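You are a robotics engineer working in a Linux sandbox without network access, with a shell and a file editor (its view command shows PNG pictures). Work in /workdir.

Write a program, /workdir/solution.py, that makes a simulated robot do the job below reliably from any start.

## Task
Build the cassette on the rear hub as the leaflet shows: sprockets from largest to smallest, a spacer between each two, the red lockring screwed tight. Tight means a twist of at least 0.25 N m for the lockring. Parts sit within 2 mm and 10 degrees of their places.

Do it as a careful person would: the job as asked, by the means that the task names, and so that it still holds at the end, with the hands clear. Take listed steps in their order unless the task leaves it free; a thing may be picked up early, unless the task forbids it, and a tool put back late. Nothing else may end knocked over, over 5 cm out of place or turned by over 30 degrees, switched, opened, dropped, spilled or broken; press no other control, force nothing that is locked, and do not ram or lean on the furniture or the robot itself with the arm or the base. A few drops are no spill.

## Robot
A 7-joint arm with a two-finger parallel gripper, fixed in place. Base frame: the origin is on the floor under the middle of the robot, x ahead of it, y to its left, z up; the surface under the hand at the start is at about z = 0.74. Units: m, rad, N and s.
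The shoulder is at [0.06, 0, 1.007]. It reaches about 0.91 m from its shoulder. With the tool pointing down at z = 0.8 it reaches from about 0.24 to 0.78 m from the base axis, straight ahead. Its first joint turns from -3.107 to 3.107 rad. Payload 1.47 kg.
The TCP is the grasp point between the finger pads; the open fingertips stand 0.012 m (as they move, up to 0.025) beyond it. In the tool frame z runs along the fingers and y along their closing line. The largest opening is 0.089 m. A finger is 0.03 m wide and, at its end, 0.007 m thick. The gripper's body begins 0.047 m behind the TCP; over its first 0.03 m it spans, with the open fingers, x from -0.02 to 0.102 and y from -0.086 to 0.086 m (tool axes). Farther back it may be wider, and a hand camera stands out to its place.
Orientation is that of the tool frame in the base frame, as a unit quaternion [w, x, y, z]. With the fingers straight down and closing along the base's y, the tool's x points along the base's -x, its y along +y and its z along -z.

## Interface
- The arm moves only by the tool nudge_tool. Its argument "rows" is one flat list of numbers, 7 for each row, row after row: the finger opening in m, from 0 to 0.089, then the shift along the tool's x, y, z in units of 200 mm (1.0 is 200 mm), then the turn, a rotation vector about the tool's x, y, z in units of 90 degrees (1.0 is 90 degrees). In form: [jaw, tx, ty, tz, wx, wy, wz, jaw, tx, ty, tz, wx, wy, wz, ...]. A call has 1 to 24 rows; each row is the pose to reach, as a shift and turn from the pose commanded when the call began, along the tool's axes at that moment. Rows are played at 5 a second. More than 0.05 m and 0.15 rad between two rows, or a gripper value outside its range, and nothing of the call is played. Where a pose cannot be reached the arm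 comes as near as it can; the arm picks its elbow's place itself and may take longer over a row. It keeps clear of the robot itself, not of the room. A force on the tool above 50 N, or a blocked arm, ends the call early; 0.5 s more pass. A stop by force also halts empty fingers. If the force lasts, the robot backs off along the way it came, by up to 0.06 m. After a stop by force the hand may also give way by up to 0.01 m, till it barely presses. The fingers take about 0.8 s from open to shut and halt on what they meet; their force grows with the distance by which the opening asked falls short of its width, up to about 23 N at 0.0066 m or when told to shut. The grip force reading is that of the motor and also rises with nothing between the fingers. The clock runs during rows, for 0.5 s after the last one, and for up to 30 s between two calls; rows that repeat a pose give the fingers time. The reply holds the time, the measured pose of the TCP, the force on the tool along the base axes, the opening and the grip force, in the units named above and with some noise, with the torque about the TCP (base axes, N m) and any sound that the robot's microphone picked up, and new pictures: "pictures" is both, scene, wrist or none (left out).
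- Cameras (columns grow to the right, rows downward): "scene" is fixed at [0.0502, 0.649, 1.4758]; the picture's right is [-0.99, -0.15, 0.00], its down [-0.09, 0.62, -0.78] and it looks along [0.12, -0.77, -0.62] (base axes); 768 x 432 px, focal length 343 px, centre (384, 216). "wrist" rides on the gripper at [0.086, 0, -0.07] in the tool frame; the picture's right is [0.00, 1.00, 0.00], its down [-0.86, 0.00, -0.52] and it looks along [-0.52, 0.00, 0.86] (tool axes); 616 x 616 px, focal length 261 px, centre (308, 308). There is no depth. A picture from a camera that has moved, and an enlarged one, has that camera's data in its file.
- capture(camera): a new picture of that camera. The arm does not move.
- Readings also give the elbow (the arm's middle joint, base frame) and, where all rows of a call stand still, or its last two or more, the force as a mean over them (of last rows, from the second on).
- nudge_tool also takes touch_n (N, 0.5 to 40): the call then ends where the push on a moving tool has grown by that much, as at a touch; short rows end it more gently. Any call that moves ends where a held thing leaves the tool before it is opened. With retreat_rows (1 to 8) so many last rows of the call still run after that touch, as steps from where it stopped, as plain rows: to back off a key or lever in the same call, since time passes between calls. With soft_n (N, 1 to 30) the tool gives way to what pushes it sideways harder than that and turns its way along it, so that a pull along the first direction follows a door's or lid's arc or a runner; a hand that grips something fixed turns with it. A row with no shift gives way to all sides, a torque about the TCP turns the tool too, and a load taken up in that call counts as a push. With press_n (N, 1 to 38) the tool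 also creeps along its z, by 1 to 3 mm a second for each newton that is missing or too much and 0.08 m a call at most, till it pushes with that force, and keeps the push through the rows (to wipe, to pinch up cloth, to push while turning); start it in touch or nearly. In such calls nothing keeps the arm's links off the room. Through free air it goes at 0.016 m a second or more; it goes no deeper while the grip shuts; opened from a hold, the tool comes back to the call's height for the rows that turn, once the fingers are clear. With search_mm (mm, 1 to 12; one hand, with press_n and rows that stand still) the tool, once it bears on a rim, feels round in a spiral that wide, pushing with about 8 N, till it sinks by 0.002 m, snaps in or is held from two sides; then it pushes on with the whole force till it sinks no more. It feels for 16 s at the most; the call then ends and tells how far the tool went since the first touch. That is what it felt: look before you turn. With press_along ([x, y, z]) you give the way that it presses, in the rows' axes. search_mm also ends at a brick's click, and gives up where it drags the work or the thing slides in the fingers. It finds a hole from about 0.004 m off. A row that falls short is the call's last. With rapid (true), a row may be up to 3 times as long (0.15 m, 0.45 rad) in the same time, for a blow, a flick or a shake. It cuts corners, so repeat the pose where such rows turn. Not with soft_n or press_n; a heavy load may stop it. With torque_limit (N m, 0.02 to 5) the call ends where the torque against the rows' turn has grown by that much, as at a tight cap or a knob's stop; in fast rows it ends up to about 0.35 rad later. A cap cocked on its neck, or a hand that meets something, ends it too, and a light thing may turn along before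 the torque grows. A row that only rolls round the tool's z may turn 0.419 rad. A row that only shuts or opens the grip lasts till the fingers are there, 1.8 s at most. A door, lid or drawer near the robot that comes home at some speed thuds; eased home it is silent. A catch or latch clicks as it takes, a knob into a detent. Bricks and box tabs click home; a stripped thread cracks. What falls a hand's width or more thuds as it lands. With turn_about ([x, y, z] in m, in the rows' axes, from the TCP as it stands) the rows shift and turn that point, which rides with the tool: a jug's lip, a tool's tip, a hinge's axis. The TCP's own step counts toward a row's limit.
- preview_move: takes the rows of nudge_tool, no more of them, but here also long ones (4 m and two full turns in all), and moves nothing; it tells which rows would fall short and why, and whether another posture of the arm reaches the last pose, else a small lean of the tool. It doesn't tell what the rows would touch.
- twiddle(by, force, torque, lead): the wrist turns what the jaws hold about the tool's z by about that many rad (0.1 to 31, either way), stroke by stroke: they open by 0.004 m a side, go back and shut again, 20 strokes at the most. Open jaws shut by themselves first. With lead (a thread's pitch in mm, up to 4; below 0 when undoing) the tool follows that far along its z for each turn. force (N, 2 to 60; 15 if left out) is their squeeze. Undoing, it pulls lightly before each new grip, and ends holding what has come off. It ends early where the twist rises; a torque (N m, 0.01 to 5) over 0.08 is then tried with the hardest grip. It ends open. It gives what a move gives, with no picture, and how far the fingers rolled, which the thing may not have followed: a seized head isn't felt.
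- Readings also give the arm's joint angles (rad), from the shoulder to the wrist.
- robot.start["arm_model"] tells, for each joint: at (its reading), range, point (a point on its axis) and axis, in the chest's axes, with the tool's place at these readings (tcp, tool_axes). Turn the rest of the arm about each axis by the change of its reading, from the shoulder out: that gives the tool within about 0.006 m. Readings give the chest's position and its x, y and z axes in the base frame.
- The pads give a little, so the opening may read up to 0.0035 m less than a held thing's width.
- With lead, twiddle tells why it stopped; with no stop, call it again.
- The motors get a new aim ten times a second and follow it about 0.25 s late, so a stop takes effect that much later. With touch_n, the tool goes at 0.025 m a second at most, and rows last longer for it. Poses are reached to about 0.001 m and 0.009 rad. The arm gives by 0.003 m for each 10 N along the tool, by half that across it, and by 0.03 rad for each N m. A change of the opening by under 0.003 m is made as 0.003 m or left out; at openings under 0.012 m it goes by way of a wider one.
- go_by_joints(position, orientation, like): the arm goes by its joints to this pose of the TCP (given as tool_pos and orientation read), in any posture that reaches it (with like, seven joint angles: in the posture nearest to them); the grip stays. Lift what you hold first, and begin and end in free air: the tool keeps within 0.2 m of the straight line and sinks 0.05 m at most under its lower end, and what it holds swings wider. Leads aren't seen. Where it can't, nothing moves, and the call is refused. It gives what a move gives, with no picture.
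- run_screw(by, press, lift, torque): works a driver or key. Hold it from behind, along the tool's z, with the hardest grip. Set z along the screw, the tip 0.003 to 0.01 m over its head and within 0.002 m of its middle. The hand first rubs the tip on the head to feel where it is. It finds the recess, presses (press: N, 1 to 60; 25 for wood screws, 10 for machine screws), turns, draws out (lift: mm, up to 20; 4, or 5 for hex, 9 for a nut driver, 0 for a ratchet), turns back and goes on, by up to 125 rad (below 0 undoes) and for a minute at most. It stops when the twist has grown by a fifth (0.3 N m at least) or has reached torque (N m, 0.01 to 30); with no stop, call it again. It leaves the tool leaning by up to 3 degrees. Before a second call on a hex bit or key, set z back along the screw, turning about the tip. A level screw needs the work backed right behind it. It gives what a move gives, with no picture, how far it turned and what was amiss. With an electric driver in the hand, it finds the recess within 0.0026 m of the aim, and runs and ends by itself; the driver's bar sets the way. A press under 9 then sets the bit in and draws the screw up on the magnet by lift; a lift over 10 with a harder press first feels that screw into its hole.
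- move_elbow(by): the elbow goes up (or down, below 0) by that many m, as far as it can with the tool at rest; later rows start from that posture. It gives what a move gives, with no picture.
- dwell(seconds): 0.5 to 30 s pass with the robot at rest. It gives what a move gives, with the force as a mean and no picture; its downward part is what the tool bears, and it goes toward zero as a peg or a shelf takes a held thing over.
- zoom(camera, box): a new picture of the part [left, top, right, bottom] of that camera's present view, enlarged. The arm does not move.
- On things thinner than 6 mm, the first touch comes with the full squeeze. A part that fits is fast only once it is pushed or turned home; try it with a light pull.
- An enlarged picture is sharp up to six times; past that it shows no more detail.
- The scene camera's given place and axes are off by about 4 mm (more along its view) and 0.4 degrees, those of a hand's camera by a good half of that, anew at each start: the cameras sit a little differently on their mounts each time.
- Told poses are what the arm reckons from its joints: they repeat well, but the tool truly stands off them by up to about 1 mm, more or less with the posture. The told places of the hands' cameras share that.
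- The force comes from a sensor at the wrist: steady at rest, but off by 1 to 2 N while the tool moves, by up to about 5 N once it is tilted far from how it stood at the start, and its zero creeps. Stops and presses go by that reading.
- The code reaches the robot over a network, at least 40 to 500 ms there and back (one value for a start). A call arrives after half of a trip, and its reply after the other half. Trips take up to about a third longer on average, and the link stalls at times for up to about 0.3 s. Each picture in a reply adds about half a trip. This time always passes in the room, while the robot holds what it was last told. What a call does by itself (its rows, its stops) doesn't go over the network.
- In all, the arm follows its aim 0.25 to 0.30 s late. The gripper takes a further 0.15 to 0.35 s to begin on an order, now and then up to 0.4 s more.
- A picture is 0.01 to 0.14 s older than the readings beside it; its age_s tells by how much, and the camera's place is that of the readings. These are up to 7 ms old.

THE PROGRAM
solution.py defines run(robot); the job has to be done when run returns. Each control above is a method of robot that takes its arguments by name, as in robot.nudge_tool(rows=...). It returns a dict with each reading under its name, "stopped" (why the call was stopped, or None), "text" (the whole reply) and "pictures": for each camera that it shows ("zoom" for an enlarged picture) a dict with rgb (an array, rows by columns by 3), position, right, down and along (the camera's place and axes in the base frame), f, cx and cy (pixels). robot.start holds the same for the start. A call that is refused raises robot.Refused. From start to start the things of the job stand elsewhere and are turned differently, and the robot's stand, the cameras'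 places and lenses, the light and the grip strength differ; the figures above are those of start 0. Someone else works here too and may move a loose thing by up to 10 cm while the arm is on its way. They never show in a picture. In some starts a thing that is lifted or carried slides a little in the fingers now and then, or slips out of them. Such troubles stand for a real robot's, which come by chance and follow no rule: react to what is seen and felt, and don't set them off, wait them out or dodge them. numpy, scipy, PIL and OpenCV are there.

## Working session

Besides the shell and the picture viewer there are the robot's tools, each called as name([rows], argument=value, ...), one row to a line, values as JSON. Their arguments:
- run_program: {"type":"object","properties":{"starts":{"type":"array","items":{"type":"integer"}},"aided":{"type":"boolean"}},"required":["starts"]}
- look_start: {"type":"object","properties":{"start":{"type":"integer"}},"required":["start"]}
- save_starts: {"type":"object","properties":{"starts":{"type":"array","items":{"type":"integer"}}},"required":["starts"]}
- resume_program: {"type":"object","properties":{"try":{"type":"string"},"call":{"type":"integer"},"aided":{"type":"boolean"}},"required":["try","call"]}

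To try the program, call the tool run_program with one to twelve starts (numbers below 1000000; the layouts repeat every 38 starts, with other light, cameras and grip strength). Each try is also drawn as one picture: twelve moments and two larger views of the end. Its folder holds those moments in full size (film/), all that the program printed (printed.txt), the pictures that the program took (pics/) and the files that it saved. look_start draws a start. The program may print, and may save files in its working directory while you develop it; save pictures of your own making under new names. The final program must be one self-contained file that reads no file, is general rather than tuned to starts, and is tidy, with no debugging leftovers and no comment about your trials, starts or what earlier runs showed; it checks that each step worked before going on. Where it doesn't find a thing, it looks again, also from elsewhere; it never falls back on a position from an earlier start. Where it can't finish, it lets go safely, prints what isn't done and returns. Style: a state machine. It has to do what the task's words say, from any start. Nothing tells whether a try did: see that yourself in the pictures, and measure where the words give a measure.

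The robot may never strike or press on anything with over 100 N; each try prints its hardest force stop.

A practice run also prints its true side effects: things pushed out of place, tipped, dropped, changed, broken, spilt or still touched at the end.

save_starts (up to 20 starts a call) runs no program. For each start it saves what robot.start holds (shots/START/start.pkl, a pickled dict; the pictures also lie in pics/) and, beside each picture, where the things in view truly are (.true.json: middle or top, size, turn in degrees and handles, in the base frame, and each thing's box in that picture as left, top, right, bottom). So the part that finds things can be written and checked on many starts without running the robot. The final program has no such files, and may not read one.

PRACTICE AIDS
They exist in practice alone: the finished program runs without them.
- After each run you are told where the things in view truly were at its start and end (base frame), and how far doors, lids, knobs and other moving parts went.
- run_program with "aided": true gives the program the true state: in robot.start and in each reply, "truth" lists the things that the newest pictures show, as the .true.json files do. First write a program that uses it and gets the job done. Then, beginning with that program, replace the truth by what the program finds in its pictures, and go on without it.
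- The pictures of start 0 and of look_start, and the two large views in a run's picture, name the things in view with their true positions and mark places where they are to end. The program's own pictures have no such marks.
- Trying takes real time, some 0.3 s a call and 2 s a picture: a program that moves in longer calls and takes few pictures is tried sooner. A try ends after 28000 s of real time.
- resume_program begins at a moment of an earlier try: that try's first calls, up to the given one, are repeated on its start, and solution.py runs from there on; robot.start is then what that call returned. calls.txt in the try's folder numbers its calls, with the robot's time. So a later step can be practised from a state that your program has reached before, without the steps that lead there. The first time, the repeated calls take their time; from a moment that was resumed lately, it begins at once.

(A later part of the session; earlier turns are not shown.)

run_program(starts=[162,163,164,165,166,167,168,169,170,171,172,173])

```text
start 162: the program ran to its end; ended at 1414 s after 545 calls; force stops 0; side effects: none; picture: runs/061_start162/film.png
truly, at the start (base frame, m): twenty-eight tooth sprocket middle [0.732, 0.069, 0.806], turned -92.0 degrees; sprocket spacer middle [0.6, -0.226, 0.759], turned -111.0 degrees; twenty-four tooth sprocket middle [0.735, 0.194, 0.798], turned -92.0 degrees; sprocket spacer middle [0.574, -0.296, 0.759], turned -111.0 degrees; twenty-one tooth sprocket middle [0.685, 0.195, 0.793], turned -92.0 degrees; sprocket spacer middle [0.547, -0.366, 0.759], turned -111.0 degrees; eighteen tooth sprocket middle [0.683, 0.07, 0.787], turned -92.0 degrees; sprocket spacer middle [0.671, -0.253, 0.759],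 turned -111.0 degrees; sixteen tooth sprocket middle [0.635, 0.071, 0.783], turned -91.0 degrees; sprocket spacer middle [0.645, -0.323, 0.759], turned -111.0 degrees; fourteen tooth sprocket middle [0.637, 0.196, 0.779], turned -91.0 degrees; lockring middle [0.619, -0.393, 0.761], turned -111.0 degrees
truly, at the end (base frame, m): twenty-eight tooth sprocket middle [0.61, -0.1, 0.859], turned 150.0 degrees; twenty-four tooth sprocket middle [0.61, -0.1, 0.864], turned 150.0 degrees; twenty-one tooth sprocket middle [0.61, -0.1, 0.87], turned 151.0 degrees; eighteen tooth sprocket middle [0.61, -0.1, 0.875], turned 150.0 degrees; sixteen tooth sprocket middle [0.61, -0.1, 0.881], turned 150.0 degrees; fourteen tooth sprocket middle [0.61, -0.1, 0.886], turned 150.0 degrees; lockring middle [0.61, -0.1, 0.892], turned 14.0 degrees; spacer board middle [0.609, -0.31, 0.748], turned -111.0 degrees; sprocket rack middle [0.684, 0.13, 0.751], turned -91.0 degrees; leaflet middle [0.928, 0.0, 0.873], turned -91.0 degrees
spacer: it has shifted in the fingers
spacer: it has shifted in the fingers
spacer: it has shifted in the fingers
14-tooth sprocket: it slipped out of the fingers
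The cassette is built and its lockring is tight.

start 163: the program ran to its end; ended at 1121 s after 450 calls; force stops 0; side effects: none; picture: runs/061_start163/film.png
truly, at the start (base frame, m): twenty-eight tooth sprocket middle [0.526, 0.34, 0.806], turned -124.0 degrees; sprocket spacer middle [0.598, 0.082, 0.759], turned -110.0 degrees; twenty-four tooth sprocket middle [0.596, 0.444, 0.798], turned -124.0 degrees; sprocket spacer middle [0.572, 0.012, 0.759], turned -110.0 degrees; twenty-one tooth sprocket middle [0.555, 0.472, 0.793], turned -124.0 degrees; sprocket spacer middle [0.546, -0.058, 0.759], turned -110.0 degrees; eighteen tooth sprocket middle [0.485, 0.368, 0.787], turned -124.0 degrees; sprocket spacer middle [0.67, 0.056, 0.759], turned -110.0 degrees; sixteen tooth sprocket middle [0.445, 0.395, 0.783], turned -124.0 degrees; sprocket spacer middle [0.644, -0.015, 0.759], turned -110.0 degrees; fourteen tooth sprocket middle [0.515, 0.498, 0.779], turned -124.0 degrees; lockring middle [0.618, -0.085, 0.761], turned -110.0 degrees; sprocket rack middle [0.52, 0.417, 0.751], turned -124.0 degrees
truly, at the end (base frame, m): twenty-eight tooth sprocket middle [0.61, 0.201, 0.859], turned 151.0 degrees; twenty-four tooth sprocket middle [0.61, 0.2, 0.864], turned 150.0 degrees; twenty-one tooth sprocket middle [0.61, 0.2, 0.87], turned 150.0 degrees; eighteen tooth sprocket middle [0.61, 0.2, 0.875], turned 149.0 degrees; sixteen tooth sprocket middle [0.61, 0.2, 0.881], turned 149.0 degrees; fourteen tooth sprocket middle [0.61, 0.2, 0.886], turned 146.0 degrees; lockring middle [0.61, 0.2, 0.892], turned 34.0 degrees; leaflet middle [0.847, 0.121, 0.873], turned -85.0 degrees; spacer board middle [0.608, -0.001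, 0.748], turned -110.0 degrees; sprocket rack middle [0.52, 0.416, 0.751], turned -124.0 degrees
The cassette is built and its lockring is tight.

start 164: the program ran to its end; ended at 1044 s after 444 calls; force stops 0; side effects: none; picture: runs/061_start164/film.png
truly, at the start (base frame, m): twenty-eight tooth sprocket middle [0.516, -0.095, 0.806], turned -126.0 degrees; sprocket spacer middle [0.516, -0.285, 0.759], turned -98.0 degrees; twenty-four tooth sprocket middle [0.589, 0.007, 0.798], turned -126.0 degrees; sprocket spacer middle [0.505, -0.359, 0.759], turned -98.0 degrees; twenty-one tooth sprocket middle [0.549, 0.036, 0.793], turned -126.0 degrees; sprocket spacer middle [0.494, -0.433, 0.759], turned -98.0 degrees; eighteen tooth sprocket middle [0.476, -0.066, 0.787], turned -126.0 degrees; sprocket spacer middle [0.591, -0.296, 0.759], turned -98.0 degrees; sixteen tooth sprocket middle [0.437, -0.038, 0.783], turned -126.0 degrees; sprocket spacer middle [0.58, -0.37, 0.759], turned -98.0 degrees; fourteen tooth sprocket middle [0.51, 0.064, 0.779], turned -126.0 degrees; lockring middle [0.57, -0.444, 0.761], turned -98.0 degrees
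truly, at the end (base frame, m): twenty-eight tooth sprocket middle [0.61, -0.15, 0.859], turned 149.0 degrees; twenty-four tooth sprocket middle [0.61, -0.15, 0.864], turned 150.0 degrees; twenty-one tooth sprocket middle [0.61, -0.15, 0.87], turned 150.0 degrees; eighteen tooth sprocket middle [0.61, -0.15, 0.875], turned 150.0 degrees; sixteen tooth sprocket middle [0.61, -0.15, 0.881], turned 149.0 degrees; fourteen tooth sprocket middle [0.61, -0.15, 0.886], turned 150.0 degrees; lockring middle [0.61, -0.15, 0.892], turned 9.0 degrees; sprocket rack middle [0.512, -0.018, 0.751], turned -126.0 degrees; leaflet middle [0.875, -0.229, 0.873], turned -103.0 degrees; spacer board middle [0.543, -0.365, 0.748], turned -98.0 degrees
The cassette is built and its lockring is tight.

start 165: the program ran to its end; ended at 1165 s after 472 calls; force stops 1, the hardest at 148 N; side effects: none; picture: runs/061_start165/film.png
truly, at the start (base frame, m): twenty-eight tooth sprocket middle [0.555, 0.014, 0.806], turned -119.0 degrees; sprocket spacer middle [0.556, -0.312, 0.759], turned -66.0 degrees; twenty-four tooth sprocket middle [0.616, 0.124, 0.798], turned -119.0 degrees; sprocket spacer middle [0.586, -0.381, 0.759], turned -66.0 degrees; twenty-one tooth sprocket middle [0.572, 0.148, 0.793], turned -119.0 degrees; sprocket spacer middle [0.616, -0.449, 0.759], turned -66.0 degrees; eighteen tooth sprocket middle [0.512, 0.038, 0.787], turned -119.0 degrees; sprocket spacer middle [0.625, -0.281, 0.759], turned -66.0 degrees; sixteen tooth sprocket middle [0.47, 0.061, 0.783], turned -119.0 degrees; sprocket spacer middle [0.655, -0.35, 0.759], turned -66.0 degrees; fourteen tooth sprocket middle [0.53, 0.171, 0.779], turned -119.0 degrees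; lockring middle [0.686, -0.419, 0.761], turned -66.0 degrees
truly, at the end (base frame, m): twenty-eight tooth sprocket middle [0.61, -0.1, 0.859], turned 151.0 degrees; twenty-four tooth sprocket middle [0.61, -0.1, 0.864], turned 149.0 degrees; twenty-one tooth sprocket middle [0.61, -0.1, 0.87], turned 150.0 degrees; eighteen tooth sprocket middle [0.61, -0.1, 0.875], turned 150.0 degrees; sixteen tooth sprocket middle [0.61, -0.1, 0.881], turned 150.0 degrees; fourteen tooth sprocket middle [0.61, -0.1, 0.886], turned 150.0 degrees; lockring middle [0.61, -0.1, 0.892], turned -43.0 degrees; sprocket rack middle [0.542, 0.09, 0.751], turned -119.0 degrees; leaflet middle [0.891, -0.106, 0.873], turned -103.0 degrees; spacer board middle [0.621, -0.365, 0.748], turned -66.0 degrees
18-tooth sprocket: it slipped out of the fingers
The cassette is built and its lockring is tight.

start 166: the program ran to its end; ended at 1019 s after 442 calls; force stops 0; side effects: none; picture: runs/061_start166/film.png
truly, at the start (base frame, m): twenty-eight tooth sprocket middle [0.527, 0.427, 0.806], turned -105.0 degrees; sprocket spacer middle [0.53, 0.221, 0.759], turned -89.0 degrees; twenty-four tooth sprocket middle [0.559, 0.548, 0.798], turned -105.0 degrees; sprocket spacer middle [0.531, 0.146, 0.759], turned -89.0 degrees; twenty-one tooth sprocket middle [0.511, 0.56, 0.793], turned -105.0 degrees; sprocket spacer middle [0.531, 0.071, 0.759], turned -89.0 degrees; eighteen tooth sprocket middle [0.48, 0.439, 0.787], turned -105.0 degrees; sprocket spacer middle [0.606, 0.222, 0.759], turned -89.0 degrees; sixteen tooth sprocket middle [0.433, 0.452, 0.783], turned -105.0 degrees; sprocket spacer middle [0.607, 0.147, 0.759], turned -89.0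 degrees; fourteen tooth sprocket middle [0.465, 0.573, 0.779], turned -105.0 degrees; lockring middle [0.608, 0.072, 0.761], turned -89.0 degrees; spacer board middle [0.569, 0.147, 0.748], turned -89.0 degrees
truly, at the end (base frame, m): twenty-eight tooth sprocket middle [0.61, 0.401, 0.859], turned -170.0 degrees; twenty-four tooth sprocket middle [0.61, 0.401, 0.864], turned -170.0 degrees; twenty-one tooth sprocket middle [0.61, 0.4, 0.87], turned -170.0 degrees; eighteen tooth sprocket middle [0.61, 0.401, 0.875], turned -171.0 degrees; sixteen tooth sprocket middle [0.61, 0.4, 0.881], turned -171.0 degrees; fourteen tooth sprocket middle [0.61, 0.4, 0.886], turned -173.0 degrees; lockring middle [0.61, 0.4, 0.892], turned 57.0 degrees; sprocket rack middle [0.495, 0.497, 0.751], turned -105.0 degrees; leaflet middle [0.849, 0.389, 0.873], turned -74.0 degrees; spacer board middle [0.569, 0.147, 0.748], turned -89.0 degrees
The cassette is built and its lockring is tight.

start 167: the program ran to its end; ended at 1027 s after 452 calls; force stops 0; side effects: none; picture: runs/061_start167/film.png
truly, at the start (base frame, m): twenty-eight tooth sprocket middle [0.723, 0.086, 0.806], turned -97.0 degrees; sprocket spacer middle [0.569, -0.269, 0.759], turned -61.0 degrees; twenty-four tooth sprocket middle [0.739, 0.21, 0.798], turned -97.0 degrees; sprocket spacer middle [0.606, -0.335, 0.759], turned -61.0 degrees; twenty-one tooth sprocket middle [0.69, 0.216, 0.793], turned -97.0 degrees; sprocket spacer middle [0.643, -0.4, 0.759], turned -61.0 degrees; eighteen tooth sprocket middle [0.675, 0.092, 0.787], turned -97.0 degrees; sprocket spacer middle [0.636, -0.232, 0.759], turned -61.0 degrees; sixteen tooth sprocket middle [0.627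, 0.097, 0.783], turned -97.0 degrees; sprocket spacer middle [0.672, -0.297, 0.759], turned -61.0 degrees; fourteen tooth sprocket middle [0.642, 0.222, 0.779], turned -97.0 degrees; lockring middle [0.709, -0.363, 0.761], turned -61.0 degrees
truly, at the end (base frame, m): twenty-eight tooth sprocket middle [0.66, -0.1, 0.859], turned 150.0 degrees; twenty-four tooth sprocket middle [0.66, -0.1, 0.864], turned 151.0 degrees; twenty-one tooth sprocket middle [0.66, -0.1, 0.87], turned 150.0 degrees; eighteen tooth sprocket middle [0.66, -0.1, 0.875], turned 150.0 degrees; sixteen tooth sprocket middle [0.66, -0.1, 0.881], turned 149.0 degrees; fourteen tooth sprocket middle [0.66, -0.1, 0.886], turned 148.0 degrees; lockring middle [0.66, -0.1, 0.892], turned -15.0 degrees; spacer board middle [0.64, -0.316, 0.748], turned -61.0 degrees; sprocket rack middle [0.683, 0.151, 0.751], turned -97.0 degrees; leaflet middle [0.973, -0.184, 0.873], turned -89.0 degrees
The cassette is built and its lockring is tight.

start 168: the program ran to its end; ended at 1179 s after 511 calls; force stops 0; side effects: none; picture: runs/061_start168/film.png
truly, at the start (base frame, m): twenty-eight tooth sprocket middle [0.8, 0.073, 0.806], turned -64.0 degrees; sprocket spacer middle [0.607, -0.296, 0.759], turned -122.0 degrees; twenty-four tooth sprocket middle [0.745, 0.185, 0.798], turned -64.0 degrees; sprocket spacer middle [0.567, -0.36, 0.759], turned -122.0 degrees; twenty-one tooth sprocket middle [0.701, 0.163, 0.793], turned -64.0 degrees; sprocket spacer middle [0.527, -0.423, 0.759], turned -122.0 degrees; eighteen tooth sprocket middle [0.757, 0.051, 0.787], turned -64.0 degrees; sprocket spacer middle [0.671, -0.337, 0.759], turned -122.0 degrees;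 sixteen tooth sprocket middle [0.713, 0.03, 0.783], turned -63.0 degrees; sprocket spacer middle [0.632, -0.4, 0.759], turned -122.0 degrees; fourteen tooth sprocket middle [0.658, 0.142, 0.779], turned -63.0 degrees; lockring middle [0.592, -0.464, 0.761], turned -122.0 degrees
truly, at the end (base frame, m): twenty-eight tooth sprocket middle [0.71, -0.15, 0.859], turned 110.0 degrees; twenty-four tooth sprocket middle [0.71, -0.15, 0.864], turned 150.0 degrees; twenty-one tooth sprocket middle [0.71, -0.15, 0.87], turned 150.0 degrees; eighteen tooth sprocket middle [0.71, -0.15, 0.875], turned 150.0 degrees; sixteen tooth sprocket middle [0.71, -0.15, 0.881], turned 151.0 degrees; fourteen tooth sprocket middle [0.71, -0.15, 0.886], turned 149.0 degrees; lockring middle [0.71, -0.15, 0.892], turned 11.0 degrees; leaflet middle [0.98, -0.135, 0.873], turned -93.0 degrees; sprocket rack middle [0.73, 0.105, 0.751], turned -63.0 degrees; spacer board middle [0.6, -0.38, 0.748], turned -122.0 degrees
lockring: it has shifted in the fingers
The cassette is built and its lockring is tight.

start 169: the program ran to its end; ended at 1141 s after 495 calls; force stops 0; side effects: none; picture: runs/061_start169/film.png
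truly, at the start (base frame, m): twenty-eight tooth sprocket middle [0.673, -0.025, 0.806], turned -125.0 degrees; sprocket spacer middle [0.544, -0.293, 0.759], turned -126.0 degrees; twenty-four tooth sprocket middle [0.744, 0.078, 0.798], turned -125.0 degrees; sprocket spacer middle [0.499, -0.353, 0.759], turned -126.0 degrees; twenty-one tooth sprocket middle [0.703, 0.106, 0.793], turned -125.0 degrees; sprocket spacer middle [0.455, -0.414, 0.759], turned -126.0 degrees; eighteen tooth sprocket middle [0.633, 0.003, 0.787], turned -125.0 degrees; sprocket spacer middle [0.605, -0.337, 0.759], turned -126.0 degrees; sixteen tooth sprocket middle [0.593, 0.03, 0.783], turned -124.0 degrees; sprocket spacer middle [0.561, -0.398, 0.759], turned -126.0 degrees; fourteen tooth sprocket middle [0.663, 0.133, 0.779], turned -124.0 degrees; lockring middle [0.517, -0.459, 0.761], turned -126.0 degrees; spacer board middle [0.53, -0.376, 0.748], turned -126.0 degrees
truly, at the end (base frame, m): twenty-eight tooth sprocket middle [0.61, -0.2, 0.859], turned 150.0 degrees; twenty-four tooth sprocket middle [0.61, -0.2, 0.864], turned 150.0 degrees; twenty-one tooth sprocket middle [0.61, -0.2, 0.87], turned 150.0 degrees; eighteen tooth sprocket middle [0.61, -0.2, 0.875], turned 150.0 degrees; sixteen tooth sprocket middle [0.61, -0.2, 0.881], turned 150.0 degrees; fourteen tooth sprocket middle [0.61, -0.2, 0.886], turned 147.0 degrees; lockring middle [0.61, -0.2, 0.892], turned -1.0 degrees; spacer board middle [0.53, -0.376, 0.748], turned -126.0 degrees; leaflet middle [0.92, -0.229, 0.873], turned -86.0 degrees; sprocket rack middle [0.669, 0.05, 0.751], turned -124.0 degrees
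28-tooth sprocket: it slipped out of the fingers
spacer: it has shifted in the fingers
The cassette is built and its lockring is tight.

start 170: the program ran to its end; ended at 1361 s after 577 calls; force stops 0; side effects: none; picture: runs/061_start170/film.png
truly, at the start (base frame, m): twenty-eight tooth sprocket middle [0.677, 0.137, 0.806], turned -92.0 degrees; sprocket spacer middle [0.606, -0.228, 0.759], turned -90.0 degrees; twenty-four tooth sprocket middle [0.68, 0.262, 0.798], turned -92.0 degrees; sprocket spacer middle [0.607, -0.303, 0.759], turned -90.0 degrees; twenty-one tooth sprocket middle [0.631, 0.263, 0.793], turned -92.0 degrees; sprocket spacer middle [0.607, -0.378, 0.759], turned -90.0 degrees; eighteen tooth sprocket middle [0.628, 0.138, 0.787], turned -92.0 degrees; sprocket spacer middle [0.682, -0.227, 0.759], turned -90.0 degrees; sixteen tooth sprocket middle [0.58, 0.139, 0.783], turned -91.0 degrees; sprocket spacer middle [0.683, -0.302, 0.759], turned -90.0 degrees; fourteen tooth sprocket middle [0.583, 0.264, 0.779], turned -91.0 degrees; lockring middle [0.683, -0.377, 0.761], turned -90.0 degrees
truly, at the end (base frame, m): twenty-eight tooth sprocket middle [0.61, -0.05, 0.859], turned 150.0 degrees; twenty-four tooth sprocket middle [0.61, -0.05, 0.864], turned 150.0 degrees; twenty-one tooth sprocket middle [0.61, -0.05, 0.87], turned 150.0 degrees; eighteen tooth sprocket middle [0.61, -0.05, 0.875], turned -52.0 degrees; sixteen tooth sprocket middle [0.61, -0.05, 0.881], turned 148.0 degrees; fourteen tooth sprocket middle [0.61, -0.05, 0.886], turned 147.0 degrees; lockring middle [0.61, -0.05, 0.892], turned -25.0 degrees; leaflet middle [0.855, -0.162, 0.873], turned -83.0 degrees; sprocket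 rack middle [0.626, 0.198, 0.751], turned -91.0 degrees; spacer board middle [0.645, -0.303, 0.748], turned -90.0 degrees
24-tooth sprocket: its bore does not find the axle
24-tooth sprocket: the fingers did not close on it
18-tooth sprocket: it slipped out of the fingers
18-tooth sprocket: the hand met something
spacer: it has shifted in the fingers
The cassette is built and its lockring is tight.

start 171: the program ran to its end; ended at 1039 s after 450 calls; force stops 0; side effects: none; picture: runs/061_start171/film.png
truly, at the start (base frame, m): twenty-eight tooth sprocket middle [0.577, 0.079, 0.806], turned -102.0 degrees; sprocket spacer middle [0.446, -0.298, 0.759], turned -53.0 degrees; twenty-four tooth sprocket middle [0.603, 0.201, 0.798], turned -102.0 degrees; sprocket spacer middle [0.491, -0.358, 0.759], turned -53.0 degrees; twenty-one tooth sprocket middle [0.555, 0.211, 0.793], turned -102.0 degrees; sprocket spacer middle [0.536, -0.418, 0.759], turned -53.0 degrees; eighteen tooth sprocket middle [0.529, 0.089, 0.787], turned -102.0 degrees; sprocket spacer middle [0.507, -0.252, 0.759], turned -53.0 degrees; sixteen tooth sprocket middle [0.482, 0.099, 0.783], turned -102.0 degrees; sprocket spacer middle [0.552, -0.312, 0.759], turned -53.0 degrees; fourteen tooth sprocket middle [0.508, 0.221, 0.779], turned -102.0 degrees; lockring middle [0.597, -0.372, 0.761], turned -53.0 degrees; sprocket rack middle [0.543, 0.147, 0.751], turned -102.0 degrees
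truly, at the end (base frame, m): twenty-eight tooth sprocket middle [0.61, -0.1, 0.859], turned 150.0 degrees; twenty-four tooth sprocket middle [0.61, -0.1, 0.864], turned 150.0 degrees; twenty-one tooth sprocket middle [0.61, -0.1, 0.87], turned 150.0 degrees; eighteen tooth sprocket middle [0.61, -0.1, 0.875], turned 150.0 degrees; sixteen tooth sprocket middle [0.61, -0.1, 0.881], turned 148.0 degrees; fourteen tooth sprocket middle [0.61, -0.1, 0.886], turned 147.0 degrees; lockring middle [0.61, -0.1, 0.892], turned 11.0 degrees; leaflet middle [0.842, -0.206, 0.873], turned -90.0 degrees; spacer board middle [0.522, -0.335, 0.748], turned -53.0 degrees; sprocket rack middle [0.541, 0.147, 0.751], turned -102.0 degrees
The cassette is built and its lockring is tight.

start 172: the program ran to its end; ended at 1049 s after 455 calls; force stops 0; side effects: none; picture: runs/061_start172/film.png
truly, at the start (base frame, m): twenty-eight tooth sprocket middle [0.53, 0.304, 0.806], turned -112.0 degrees; sprocket spacer middle [0.6, 0.085, 0.759], turned -99.0 degrees; twenty-four tooth sprocket middle [0.575, 0.421, 0.798], turned -112.0 degrees; sprocket spacer middle [0.588, 0.01, 0.759], turned -99.0 degrees; twenty-one tooth sprocket middle [0.529, 0.439, 0.793], turned -112.0 degrees; sprocket spacer middle [0.577, -0.064, 0.759], turned -99.0 degrees; eighteen tooth sprocket middle [0.484, 0.322, 0.787], turned -112.0 degrees; sprocket spacer middle [0.675, 0.073, 0.759], turned -99.0 degrees; sixteen tooth sprocket middle [0.439, 0.34, 0.783], turned -111.0 degrees; sprocket spacer middle [0.663, -0.001, 0.759], turned -99.0 degrees; lockring middle [0.652, -0.075, 0.761], turned -99.0 degrees
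truly, at the end (base frame, m): twenty-eight tooth sprocket middle [0.61, 0.2, 0.859], turned 150.0 degrees; twenty-four tooth sprocket middle [0.61, 0.2, 0.864], turned 150.0 degrees; twenty-one tooth sprocket middle [0.61, 0.2, 0.87], turned 151.0 degrees; eighteen tooth sprocket middle [0.61, 0.2, 0.875], turned 149.0 degrees; sixteen tooth sprocket middle [0.61, 0.2, 0.881], turned 149.0 degrees; fourteen tooth sprocket middle [0.61, 0.2, 0.886], turned 147.0 degrees; lockring middle [0.61, 0.2, 0.892], turned 9.0 degrees; spacer board middle [0.626, 0.005, 0.748], turned -99.0 degrees; sprocket rack middle [0.505, 0.378, 0.751], turned -111.0 degrees; leaflet middle [0.878, 0.272, 0.873], turned -103.0 degrees
The cassette is built and its lockring is tight.

start 173: the program ran to its end; ended at 1045 s after 455 calls; force stops 0; side effects: none; picture: runs/061_start173/film.png
truly, at the start (base frame, m): twenty-eight tooth sprocket middle [0.315, 0.596, 0.806], turned -11.0 degrees; sprocket spacer middle [0.49, 0.312, 0.759], turned -41.0 degrees; twenty-four tooth sprocket middle [0.192, 0.618, 0.798], turned -11.0 degrees; sprocket spacer middle [0.547, 0.263, 0.759], turned -41.0 degrees; twenty-one tooth sprocket middle [0.183, 0.569, 0.793], turned -11.0 degrees; sprocket spacer middle [0.604, 0.214, 0.759], turned -41.0 degrees; eighteen tooth sprocket middle [0.306, 0.547, 0.787], turned -11.0 degrees; sprocket spacer middle [0.54, 0.369, 0.759], turned -41.0 degrees; sixteen tooth sprocket middle [0.298, 0.5, 0.783], turned -10.0 degrees; sprocket spacer middle [0.596, 0.32, 0.759], turned -41.0 degrees; fourteen tooth sprocket middle [0.175, 0.522, 0.779], turned -10.0 degrees; lockring middle [0.653, 0.272, 0.761], turned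 -41.0 degrees
truly, at the end (base frame, m): twenty-eight tooth sprocket middle [0.502, 0.502, 0.859], turned -165.0 degrees; twenty-four tooth sprocket middle [0.502, 0.502, 0.864], turned -166.0 degrees; twenty-one tooth sprocket middle [0.502, 0.502, 0.87], turned -165.0 degrees; eighteen tooth sprocket middle [0.502, 0.502, 0.875], turned -166.0 degrees; sixteen tooth sprocket middle [0.502, 0.502, 0.881], turned -166.0 degrees; fourteen tooth sprocket middle [0.502, 0.502, 0.886], turned -165.0 degrees; lockring middle [0.502, 0.502, 0.892], turned 91.0 degrees; leaflet middle [0.649, 0.669, 0.873], turned -35.0 degrees; spacer board middle [0.572, 0.292, 0.748], turned -41.0 degrees; sprocket rack middle [0.247, 0.559, 0.751], turned -10.0 degrees
The cassette is built and its lockring is tight.
```

```bash
cd /workdir && cp -r src src_v8 && cp solution.py final_061.py; ls runs/061_start165 runs/061_start165/film; ls runs/061_start165/pics | tr '\n' ' ' | cut -c1-1500; cat runs/061_start165/printed.txt; grep -vE "^[0-9]+ [0-9.]+ s [a-z_]+$" runs/061_start165/calls.txt | head
```

```text
runs/061_start165:
calls.txt
film
film.png
pics
printed.txt
solution.py

runs/061_start165/film:
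00_0s.png
01_40s.png
02_79s.png
03_134s.png
04_190s.png
05_267s.png
06_375s.png
07_521s.png
08_681s.png
09_847s.png
10_991s.png
11_1165s.png
000_scene.json 000_scene.png 000_wrist.json 000_wrist.png 004_wrist.json 004_wrist.png 005_zoom.json 005_zoom.png 006_zoom.json 006_zoom.png 008_zoom.json 008_zoom.png 011_zoom.json 011_zoom.png 013_zoom.json 013_zoom.png 015_zoom.json 015_zoom.png 018_zoom.json 018_zoom.png 020_zoom.json 020_zoom.png 023_wrist.json 023_wrist.png 025_zoom.json 025_zoom.png 079_zoom.json 079_zoom.png 117_wrist.json 117_wrist.png 119_zoom.json 119_zoom.png 164_zoom.json 164_zoom.png 199_wrist.json 199_wrist.png 201_zoom.json 201_zoom.png 234_zoom.json 234_zoom.png 268_wrist.json 268_wrist.png 270_zoom.json 270_zoom.png 283_wrist.json 283_wrist.png 285_zoom.json 285_zoom.png 317_zoom.json 317_zoom.png 349_wrist.json 349_wrist.png 351_zoom.json 351_zoom.png 383_zoom.json 383_zoom.png 415_wrist.json 415_wrist.png 417_zoom.json 417_zoom.png 448_zoom.json 448_zoom.png 
18-tooth sprocket: it slipped out of the fingers
The cassette is built and its lockring is tight.
```

View /workdir/runs/061_start165/film.png

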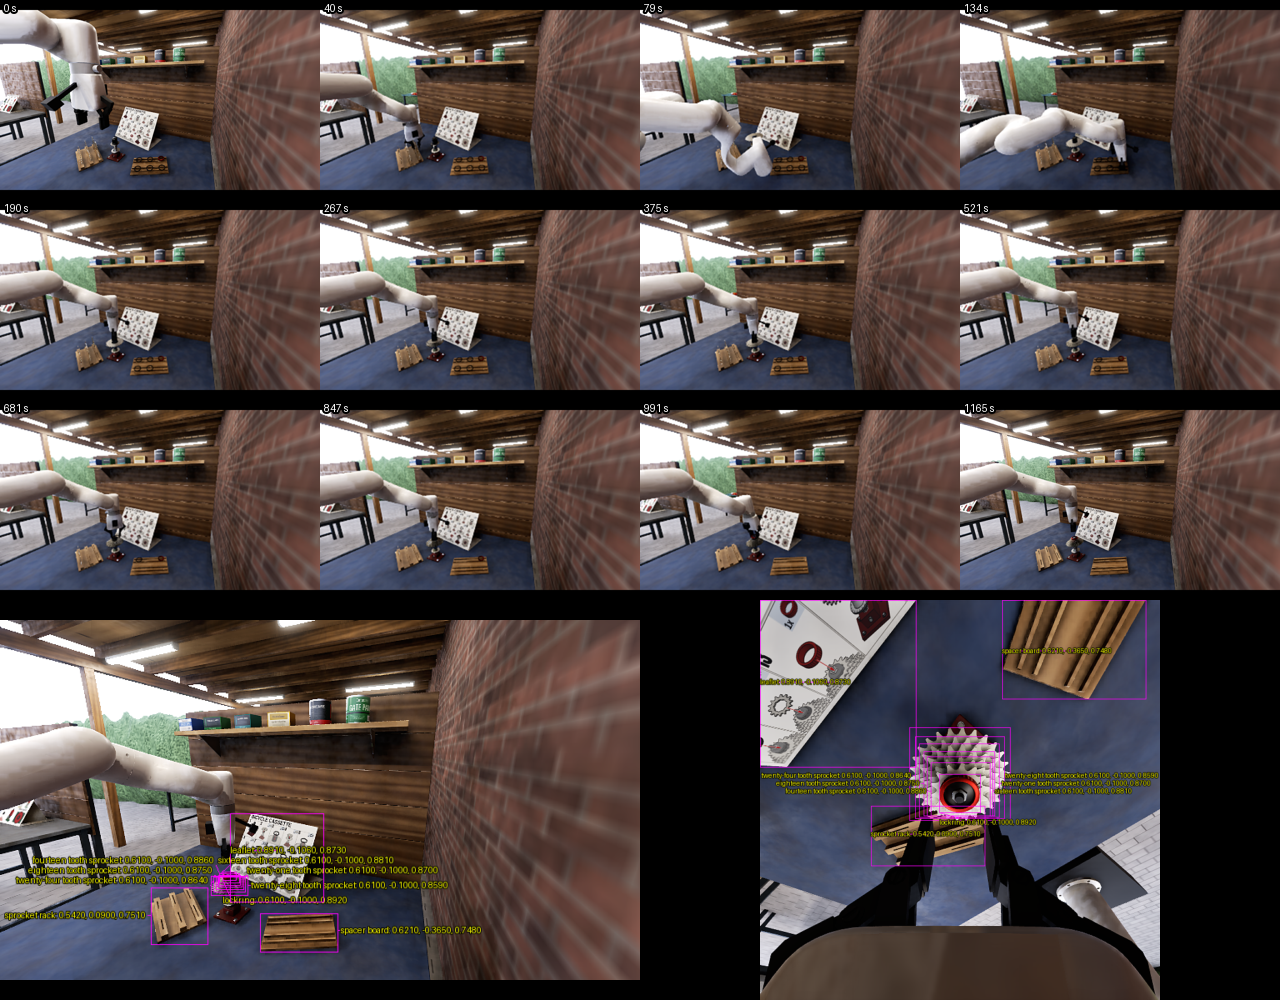

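```bash
cd /workdir && python3 - <<'E'
L=[l.split() for l in open('runs/061_start165/calls.txt')]
print(L[0],len(L))
def show(a,b):
    print(' '.join('%s:%s%.1f'%(l[0],l[3][0] if l[3]!='nudge_tool' else '',float(l[1])-float(p[1])) for p,l in zip(L[a-2:b-1],L[a-1:b])));print()
show(24,80); show(80,118); show(118,165); show(165,235); show(268,286)
E
grep -E '^(2[2-9]|3[0-9]|4[0-9]|5[0-3]) ' runs/060_start147/trace.txt | cut -c1-110
```

```text
['1', '3.7', 's', 'nudge_tool'] 472
24:1.0 25:4.2 26:2.0 27:2.2 28:2.5 29:g2.8 30:1.8 31:3.4 32:1.4 33:3.3 34:1.8 35:4.3 36:2.0 37:3.0 38:1.8 39:1.6 40:3.3 41:1.8 42:3.2 43:1.8 44:3.3 45:1.8 46:1.4 47:5.2 48:1.2 49:1.4 50:2.6 51:1.8 52:g2.7 53:1.6 54:5.2 55:5.2 56:1.3 57:1.8 58:1.6 59:g1.5 60:z0.3 61:g1.7 62:1.6 63:1.0 64:5.2 65:3.4 66:2.4 67:2.0 68:2.4 69:2.0 70:g2.7 71:1.3 72:4.0 73:1.4 74:3.7 75:1.8 76:3.2 77:1.8 78:3.4 79:1.9 80:1.4

80:1.4 81:4.5 82:1.8 83:1.7 84:4.0 85:5.2 86:5.2 87:1.6 88:1.7 89:g1.8 90:c0.2 91:g2.1 92:z0.2 93:g2.5 94:1.6 95:1.5 96:3.6 97:2.0 98:2.2 99:2.6 100:g2.8 101:1.8 102:3.4 103:1.3 104:3.5 105:1.8 106:4.0 107:2.0 108:3.2 109:1.8 110:1.5 111:5.1 112:1.2 113:1.5 114:2.5 115:1.8 116:g2.8 117:1.4 118:5.4

118:5.4 119:4.6 120:1.9 121:1.6 122:3.0 123:5.2 124:5.0 125:5.6 126:2.0 127:1.6 128:1.6 129:g1.4 130:z0.3 131:g1.7 132:1.6 133:1.0 134:5.2 135:3.5 136:2.3 137:2.0 138:2.4 139:2.0 140:g2.6 141:1.5 142:4.1 143:1.4 144:3.7 145:1.8 146:3.4 147:1.8 148:3.5 149:1.7 150:1.5 151:5.1 152:3.0 153:2.0 154:1.6 155:4.1 156:5.2 157:4.3 158:1.6 159:1.6 160:g2.6 161:c0.3 162:g2.0 163:z0.2 164:g3.0 165:2.4

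165:2.4 166:2.0 167:3.2 168:2.0 169:2.4 170:2.6 171:g2.8 172:1.8 173:3.4 174:1.4 175:3.4 176:1.8 177:3.2 178:1.7 179:3.4 180:1.8 181:1.4 182:5.2 183:1.4 184:2.6 185:1.8 186:g2.9 187:1.4 188:5.2 189:3.9 190:1.6 191:1.6 192:g2.2 193:z0.3 194:g1.8 195:2.4 196:1.0 197:5.2 198:3.4 199:1.8 200:2.0 201:2.4 202:2.0 203:g2.7 204:1.4 205:4.0 206:1.5 207:3.5 208:1.8 209:3.4 210:1.8 211:3.5 212:1.8 213:1.4 214:5.2 215:1.9 216:2.0 217:1.6 218:4.0 219:5.2 220:3.3 221:1.6 222:1.7 223:g1.9 224:c0.4 225:g2.3 226:z0.2 227:g2.6 228:1.6 229:2.6 230:2.7 231:2.0 232:2.4 233:1.5 234:1.8 235:2.4

268:1.6 269:g2.1 270:z0.2 271:g1.5 272:2.5 273:1.0 274:5.1 275:3.5 276:2.0 277:2.0 278:2.4 279:2.0 280:g2.7 281:1.4 282:4.0 283:1.5 284:3.7 285:1.8 286:3.3

22 go_by_joints {}  -> 34.4 [0.6021, 0.0335, 0.9755] F [-0.1, 0.0, 0.0] T [0.01, -0.01, -0.01] w 0.0239 J [-0.
23 nudge_tool {} (4, [24.0, 0.0, -3.1, 74.9, 0.0, 0.0, 0.0]) -> 36.8 [0.6026, 0.0351, 0.9006] F [0.07, -0.05, 
24 nudge_tool {'touch_n': 3.0} (1, [24.0, 0.0, 0.0, 0.0, 0.0, 0.0, 0.0]) -> 37.8 [0.6028, 0.0348, 0.9] F [0.05
25 nudge_tool {'touch_n': 3.0} (17, [24.0, 0.0, -0.0, 49.0, 0.0, 0.0, 0.0]) -> 42.0 [0.6046, 0.0352, 0.8512] F
26 nudge_tool {} (3, [0.0, 0.0, 0.0, 0.0, 0.0, 0.0, 0.0]) -> 43.8 [0.6043, 0.0354, 0.8511] F [-0.06, -0.07, 0.
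27 nudge_tool {} (8, [0.0, -0.0, 0.0, -25.0, 0.0, 0.0, 0.0]) -> 46.2 [0.604, 0.0355, 0.876] F [-0.15, -0.15, -
28 nudge_tool {} (9, [0.0, -0.0, 6.3, -153.8, 0.0, 0.0, 0.0]) -> 48.7 [0.6038, 0.0349, 1.0302] F [-0.26, 0.06,
29 go_by_joints {}  -> 52.3 [0.582, -0.1846, 1.0298] F [0.2, -0.4, -1.2] T [-0.06, 0.06, 0.03] w 0.0019 J [-0.
30 nudge_tool {} (5, [0.0, -0.0, 115.3, -0.0, 0.0, 0.0, 0.0]) -> 54.0 [0.5819, -0.184, 0.9145] F [0.39, -0.39,
31 nudge_tool {'touch_n': 2.0} (13, [0.0, -0.0, 12.0, -0.0, 0.0, 0.0, 0.0]) -> 57.4 [0.582, -0.1843, 0.9027] F
32 nudge_tool {} (3, [0.0, 0.0, 0.0, 0.0, 0.0, 0.0, 0.0]) -> 58.9 [0.582, -0.1843, 0.9028] F [0.21, -0.22, -1.
33 nudge_tool {'touch_n': 1.5} (22, [0.0, -25.6, 0.0, -4.5, 0.0, 0.0, 0.0]) -> 62.3 [0.5706, -0.1782, 0.9024] 
34 nudge_tool {} (5, [0.0, 12.4, -0.0, 2.2, 0.0, 0.0, 0.0]) -> 64.0 [0.5818, -0.1838, 0.9026] F [0.17, -0.37, 
35 nudge_tool {'touch_n': 1.5} (22, [0.0, -0.0, 0.0, -26.0, 0.0, 0.0, 0.0]) -> 67.4 [0.5738, -0.1939, 0.9029] 
36 nudge_tool {} (5, [0.0, 0.0, -0.0, 12.6, 0.0, 0.0, 0.0]) -> 69.2 [0.5814, -0.184, 0.9029] F [0.18, -0.4, -1
37 nudge_tool {'touch_n': 1.5} (22, [0.0, 25.6, -0.0, -4.5, 0.0, 0.0, 0.0]) -> 72.7 [0.5899, -0.1938, 0.9028] 
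38 nudge_tool {} (5, [0.0, -12.5, 0.0, 2.2, 0.0, 0.0, 0.0]) -> 74.5 [0.5818, -0.1842, 0.9025] F [0.21, -0.11, 
39 nudge_tool {} (3, [0.0, 0.2, -0.0, -0.1, 0.0, 0.0, 0.0]) -> 75.9 [0.5819, -0.1842, 0.9025] F [0.17, -0.18, 
40 nudge_tool {'touch_n': 4.0} (22, [0.0, -0.0, 21.1, -0.0, 0.0, 0.0, 0.0]) -> 81.1 [0.5818, -0.1844, 0.8818] 
41 nudge_tool {'touch_n': 4.0} (2, [0.0, -0.0, 1.9, -0.0, 0.0, 0.0, 0.0]) -> 82.3 [0.5818, -0.1844, 0.8798] F 
42 nudge_tool {} (3, [10.0, 0.0, -3.0, 0.0, 0.0, 0.0, 0.0]) -> 83.7 [0.5818, -0.1843, 0.8832] F [0.09, -0.3, -
43 nudge_tool {} (9, [10.0, -0.0, 0.0, -50.0, 0.0, 0.0, 0.0]) -> 86.2 [0.5494, -0.2224, 0.883] F [0.14, -0.34,
44 nudge_tool {} (5, [10.0, 0.0, -117.3, 0.0, 0.0, 0.0, 0.0]) -> 88.0 [0.5498, -0.2224, 1.0003] F [0.11, -0.29
45 go_by_joints {}  -> 90.7 [0.6103, -0.1502, 0.975] F [0.1, -0.2, 0.0] T [0.02, 0.0, -0.01] w 0.0099 J [-0.22
46 nudge_tool {} (3, [46.0, 0.0, 0.0, 38.1, 0.0, 0.0, 0.0]) -> 92.0 [0.61, -0.1502, 0.937] F [0.13, -0.15, -0.
47 nudge_tool {'touch_n': 3.0} (22, [46.0, 0.0, 0.0, 26.0, 0.0, 0.0, 0.0]) -> 97.2 [0.6105, -0.1504, 0.9114] F
48 nudge_tool {'touch_n': 3.0} (22, [46.0, 0.0, 0.0, 26.0, 0.0, 0.0, 0.0]) -> 102.4 [0.61, -0.1499, 0.885] F [
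49 nudge_tool {'touch_n': 3.0} (6, [46.0, 0.0, 0.0, 7.1, 0.0, 0.0, 0.0]) -> 103.8 [0.61, -0.1503, 0.8838] F [-
50 nudge_tool {} (5, [46.0, 0.0, 0.0, -53.1, 0.0, 0.0, 0.0]) -> 105.7 [0.6099, -0.1505, 0.9374] F [-0.25, -0.1
51 nudge_tool {} (4, [46.0, 0.0, 0.0, -38.1, 0.0, 0.0, 0.0]) -> 107.3 [0.6096, -0.1504, 0.975] F [-0.21, -0.13
52 go_by_joints {}  -> 109.6 [0.5416, -0.3685, 0.9799] F [-0.1, -0.1, 0.0] T [0.01, -0.01, -0.01] w 0.046 J [-
53 zoom {'camera': 'wrist'}  -> None None F None T None w None J   
```

```bash
cd /workdir && cat > calls.py <<'E'
import sys
L=[l.split() for l in open(f'runs/{sys.argv[1]}/calls.txt')]
a,b=int(sys.argv[2]),int(sys.argv[3])
print(' '.join('%s:%s%.1f'%(l[0],l[3][0] if l[3]!='nudge_tool' else '',float(l[1])-float(p[1])) for p,l in zip(L[a-2:b-1],L[a-1:b])))
E
python3 calls.py 061_start165 223 270; python3 calls.py 061_start165 286 472; python3 - <<'E'
import cv2,numpy as np
ims=[cv2.resize(cv2.imread(f'/workdir/runs/061_start165/pics/{n}.png'),(400,400)) for n in ('270_zoom','283_wrist','285_zoom')]
cv2.imwrite('/workdir/v/a.png',np.hstack(ims))
E
```

```text
223:g1.9 224:c0.4 225:g2.3 226:z0.2 227:g2.6 228:1.6 229:2.6 230:2.7 231:2.0 232:2.4 233:1.5 234:1.8 235:2.4 236:1.4 237:g2.1 238:c0.2 239:g2.3 240:z0.2 241:g2.5 242:5.2 243:1.2 244:2.8 245:2.0 246:2.3 247:2.7 248:g2.7 249:1.8 250:3.4 251:1.3 252:3.5 253:1.8 254:3.2 255:1.8 256:3.3 257:1.8 258:1.4 259:4.2 260:1.4 261:2.6 262:1.8 263:g2.7 264:1.4 265:5.2 266:3.1 267:1.6 268:1.6 269:g2.1 270:z0.2
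286:3.3 287:1.8 288:3.4 289:1.8 290:1.4 291:5.3 292:1.8 293:1.7 294:4.0 295:5.2 296:2.5 297:1.6 298:1.6 299:g2.0 300:c0.3 301:g2.1 302:z0.4 303:g2.4 304:1.6 305:2.8 306:2.6 307:1.9 308:2.4 309:2.8 310:g2.9 311:1.8 312:3.2 313:1.4 314:3.4 315:1.9 316:3.2 317:1.8 318:3.3 319:1.8 320:1.4 321:3.0 322:1.4 323:2.5 324:1.9 325:g2.9 326:1.4 327:5.1 328:2.1 329:1.6 330:1.6 331:g1.2 332:z0.3 333:g2.4 334:1.8 335:0.9 336:5.2 337:3.5 338:1.8 339:2.0 340:2.3 341:2.0 342:g3.6 343:1.5 344:4.0 345:1.4 346:3.4 347:1.9 348:3.5 349:1.8 350:3.4 351:1.8 352:1.4 353:4.0 354:1.8 355:1.7 356:4.0 357:5.2 358:1.6 359:1.6 360:1.6 361:g2.0 362:c0.3 363:g1.8 364:z0.5 365:g2.9 366:2.4 367:3.2 368:2.2 369:2.0 370:2.2 371:2.8 372:g2.8 373:1.8 374:3.2 375:1.4 376:3.3 377:1.8 378:3.3 379:1.8 380:3.2 381:1.8 382:1.4 383:2.0 384:1.4 385:2.6 386:1.8 387:g2.7 388:1.4 389:5.2 390:1.4 391:1.6 392:1.6 393:g2.2 394:z0.2 395:g1.9 396:1.7 397:0.9 398:5.2 399:1.0 400:3.4 401:2.3 402:2.0 403:2.4 404:1.8 405:g2.1 406:1.4 407:3.8 408:1.4 409:3.6 410:1.8 411:2.7 412:1.6 413:3.4 414:1.7 415:1.4 416:3.1 417:1.5 418:3.2 419:1.9 420:3.2 421:1.9 422:3.1 423:1.8 424:1.4 425:3.0 426:1.8 427:1.4 428:3.0 429:3.6 430:1.4 431:1.6 432:g1.1 433:1.4 434:2.0 435:t54.5 436:1.9 437:g2.5 438:1.4 439:2.0 440:t37.7 441:1.9 442:g1.8 443:1.5 444:1.9 445:d1.4 446:2.5 447:1.4 448:1.3 449:1.4 450:1.4 451:1.5 452:1.4 453:1.3 454:1.4 455:1.4 456:1.4 457:1.4 458:1.4 459:1.4 460:1.4 461:1.4 462:1.4 463:1.4 464:1.4 465:1.3 466:1.4 467:1.8 468:1.4 469:2.4 470:4.3 471:1.4 472:1.6
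```

View /workdir/v/a.png

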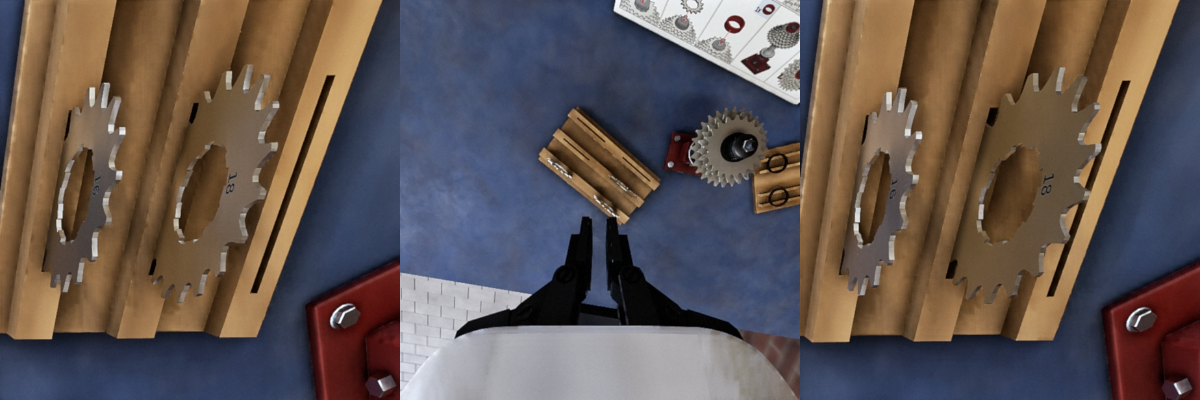

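```bash
cd /workdir && cat > solution.py <<'E'
def run(robot):
    s=robot.start
    print(s['t'],s['stopped'],s['tool_pos'],s['wrist_force'],s['gripper_width'])
E
```

```text
(no output)
```

resume_program(try="061_start165", call=440)

```text
start 165: the program ran to its end; ended at 1113 s after 0 calls; force stops 1, the hardest at 148 N; side effects: none; picture: runs/062_start165/film.png
truly, at the start (base frame, m): twenty-eight tooth sprocket middle [0.555, 0.014, 0.806], turned -119.0 degrees; sprocket spacer middle [0.556, -0.312, 0.759], turned -66.0 degrees; twenty-four tooth sprocket middle [0.616, 0.124, 0.798], turned -119.0 degrees; sprocket spacer middle [0.586, -0.381, 0.759], turned -66.0 degrees; twenty-one tooth sprocket middle [0.572, 0.148, 0.793], turned -119.0 degrees; sprocket spacer middle [0.616, -0.449, 0.759], turned -66.0 degrees; eighteen tooth sprocket middle [0.512, 0.038, 0.787], turned -119.0 degrees; sprocket spacer middle [0.625, -0.281, 0.759], turned -66.0 degrees; sixteen tooth sprocket middle [0.47, 0.061, 0.783], turned -119.0 degrees; sprocket spacer middle [0.655, -0.35, 0.759], turned -66.0 degrees; fourteen tooth sprocket middle [0.53, 0.171, 0.779], turned -119.0 degrees; lockring middle [0.686, -0.419, 0.761], turned -66.0 degrees
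truly, at the end (base frame, m): twenty-eight tooth sprocket middle [0.61, -0.1, 0.859], turned 151.0 degrees; twenty-four tooth sprocket middle [0.61, -0.1, 0.864], turned 149.0 degrees; twenty-one tooth sprocket middle [0.61, -0.1, 0.87], turned 151.0 degrees; eighteen tooth sprocket middle [0.61, -0.1, 0.875], turned 151.0 degrees; sixteen tooth sprocket middle [0.61, -0.1, 0.881], turned 151.0 degrees; fourteen tooth sprocket middle [0.61, -0.1, 0.886], turned 152.0 degrees; lockring middle [0.61, -0.1, 0.892], turned -34.0 degrees; sprocket rack middle [0.542, 0.09, 0.751], turned -119.0 degrees; leaflet middle [0.891, -0.106, 0.873], turned -103.0 degrees; spacer board middle [0.621, -0.365, 0.748], turned -66.0 degrees
1112.8 the twist at the wrist rose to the torque asked for [0.6098, -0.0998, 0.9153] [0.6, 0.2, -0.9] 0.0612
```

resume_program(try="061_start165", call=233)

```text
start 165: the program ran to its end; ended at 553 s after 0 calls; force stops 1, the hardest at 148 N; side effects: none; picture: runs/063_start165/film.png
truly, at the start (base frame, m): twenty-eight tooth sprocket middle [0.555, 0.014, 0.806], turned -119.0 degrees; sprocket spacer middle [0.556, -0.312, 0.759], turned -66.0 degrees; twenty-four tooth sprocket middle [0.616, 0.124, 0.798], turned -119.0 degrees; sprocket spacer middle [0.586, -0.381, 0.759], turned -66.0 degrees; twenty-one tooth sprocket middle [0.572, 0.148, 0.793], turned -119.0 degrees; sprocket spacer middle [0.616, -0.449, 0.759], turned -66.0 degrees; eighteen tooth sprocket middle [0.512, 0.038, 0.787], turned -119.0 degrees; sprocket spacer middle [0.625, -0.281, 0.759], turned -66.0 degrees; sixteen tooth sprocket middle [0.47, 0.061, 0.783], turned -119.0 degrees; sprocket spacer middle [0.655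, -0.35, 0.759], turned -66.0 degrees; fourteen tooth sprocket middle [0.53, 0.171, 0.779], turned -119.0 degrees; lockring middle [0.686, -0.419, 0.761], turned -66.0 degrees
truly, at the end (base frame, m): twenty-eight tooth sprocket middle [0.61, -0.1, 0.859], turned 151.0 degrees; sprocket spacer middle [0.556, -0.312, 0.759], turned -66.0 degrees; twenty-four tooth sprocket middle [0.61, -0.1, 0.864], turned 149.0 degrees; twenty-one tooth sprocket middle [0.61, -0.1, 0.87], turned 151.0 degrees; eighteen tooth sprocket middle [0.516, 0.037, 0.787], turned -118.0 degrees; sprocket spacer middle [0.625, -0.281, 0.759], turned -66.0 degrees; sixteen tooth sprocket middle [0.469, 0.062, 0.783], turned -119.0 degrees; sprocket spacer middle [0.61, -0.1, 0.873], turned 44.0 degrees; fourteen tooth sprocket middle [0.53, 0.171, 0.779], turned -119.0 degrees; lockring middle [0.686, -0.419, 0.761], turned -66.0 degrees; sprocket rack middle [0.542, 0.09, 0.751], turned -119.0 degrees; leaflet middle [0.891, -0.106, 0.873], turned -103.0 degrees
552.7 stopped in row 4: the held thing left the tool; the commanded pose is now the measured one [0.5082, 0.0387, 0.9473] [0.3, 0.4, -0.6] 0.0
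```

```bash
cd /workdir; cat solution.py
```

```text
def run(robot):
    s=robot.start
    print(s['t'],s['stopped'],s['tool_pos'],s['wrist_force'],s['gripper_width'])
```

resume_program(try="061_start165", call=125)

```text
start 165: the program ran to its end; ended at 294 s after 0 calls; force stops 1, the hardest at 148 N; side effects: none; picture: runs/064_start165/film.png
truly, at the start (base frame, m): twenty-eight tooth sprocket middle [0.555, 0.014, 0.806], turned -119.0 degrees; sprocket spacer middle [0.556, -0.312, 0.759], turned -66.0 degrees; twenty-four tooth sprocket middle [0.616, 0.124, 0.798], turned -119.0 degrees; sprocket spacer middle [0.586, -0.381, 0.759], turned -66.0 degrees; twenty-one tooth sprocket middle [0.572, 0.148, 0.793], turned -119.0 degrees; sprocket spacer middle [0.616, -0.449, 0.759], turned -66.0 degrees; eighteen tooth sprocket middle [0.512, 0.038, 0.787], turned -119.0 degrees; sprocket spacer middle [0.625, -0.281, 0.759], turned -66.0 degrees; sixteen tooth sprocket middle [0.47, 0.061, 0.783], turned -119.0 degrees; sprocket spacer middle [0.655, -0.35, 0.759], turned -66.0 degrees; fourteen tooth sprocket middle [0.53, 0.171, 0.779], turned -119.0 degrees; lockring middle [0.686, -0.419, 0.761], turned -66.0 degrees
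truly, at the end (base frame, m): twenty-eight tooth sprocket middle [0.61, -0.1, 0.859], turned 151.0 degrees; sprocket spacer middle [0.556, -0.312, 0.759], turned -66.0 degrees; twenty-four tooth sprocket middle [0.61, -0.1, 0.865], turned 149.0 degrees; sprocket spacer middle [0.586, -0.381, 0.759], turned -66.0 degrees; twenty-one tooth sprocket middle [0.572, 0.148, 0.793], turned -119.0 degrees; eighteen tooth sprocket middle [0.511, 0.038, 0.787], turned -119.0 degrees; sprocket spacer middle [0.625, -0.281, 0.759], turned -66.0 degrees; sixteen tooth sprocket middle [0.469, 0.062, 0.783], turned -119.0 degrees; sprocket spacer middle [0.655, -0.35, 0.759], turned -66.0 degrees; lockring middle [0.686, -0.419, 0.761], turned -66.0 degrees; sprocket rack middle [0.542, 0.09, 0.751], turned -119.0 degrees; leaflet middle [0.891, -0.106, 0.873], turned -103.0 degrees; spacer board middle [0.621, -0.365, 0.748], turned -66.0 degrees
294.2 stopped in row 22: the force on the tool passed its limit at 148 N (the readings are from after the stop); the commanded pose is now the measured one [0.6096, -0.1008, 0.8895] [-1.3, 1.0, 4.5] 0.0465
```

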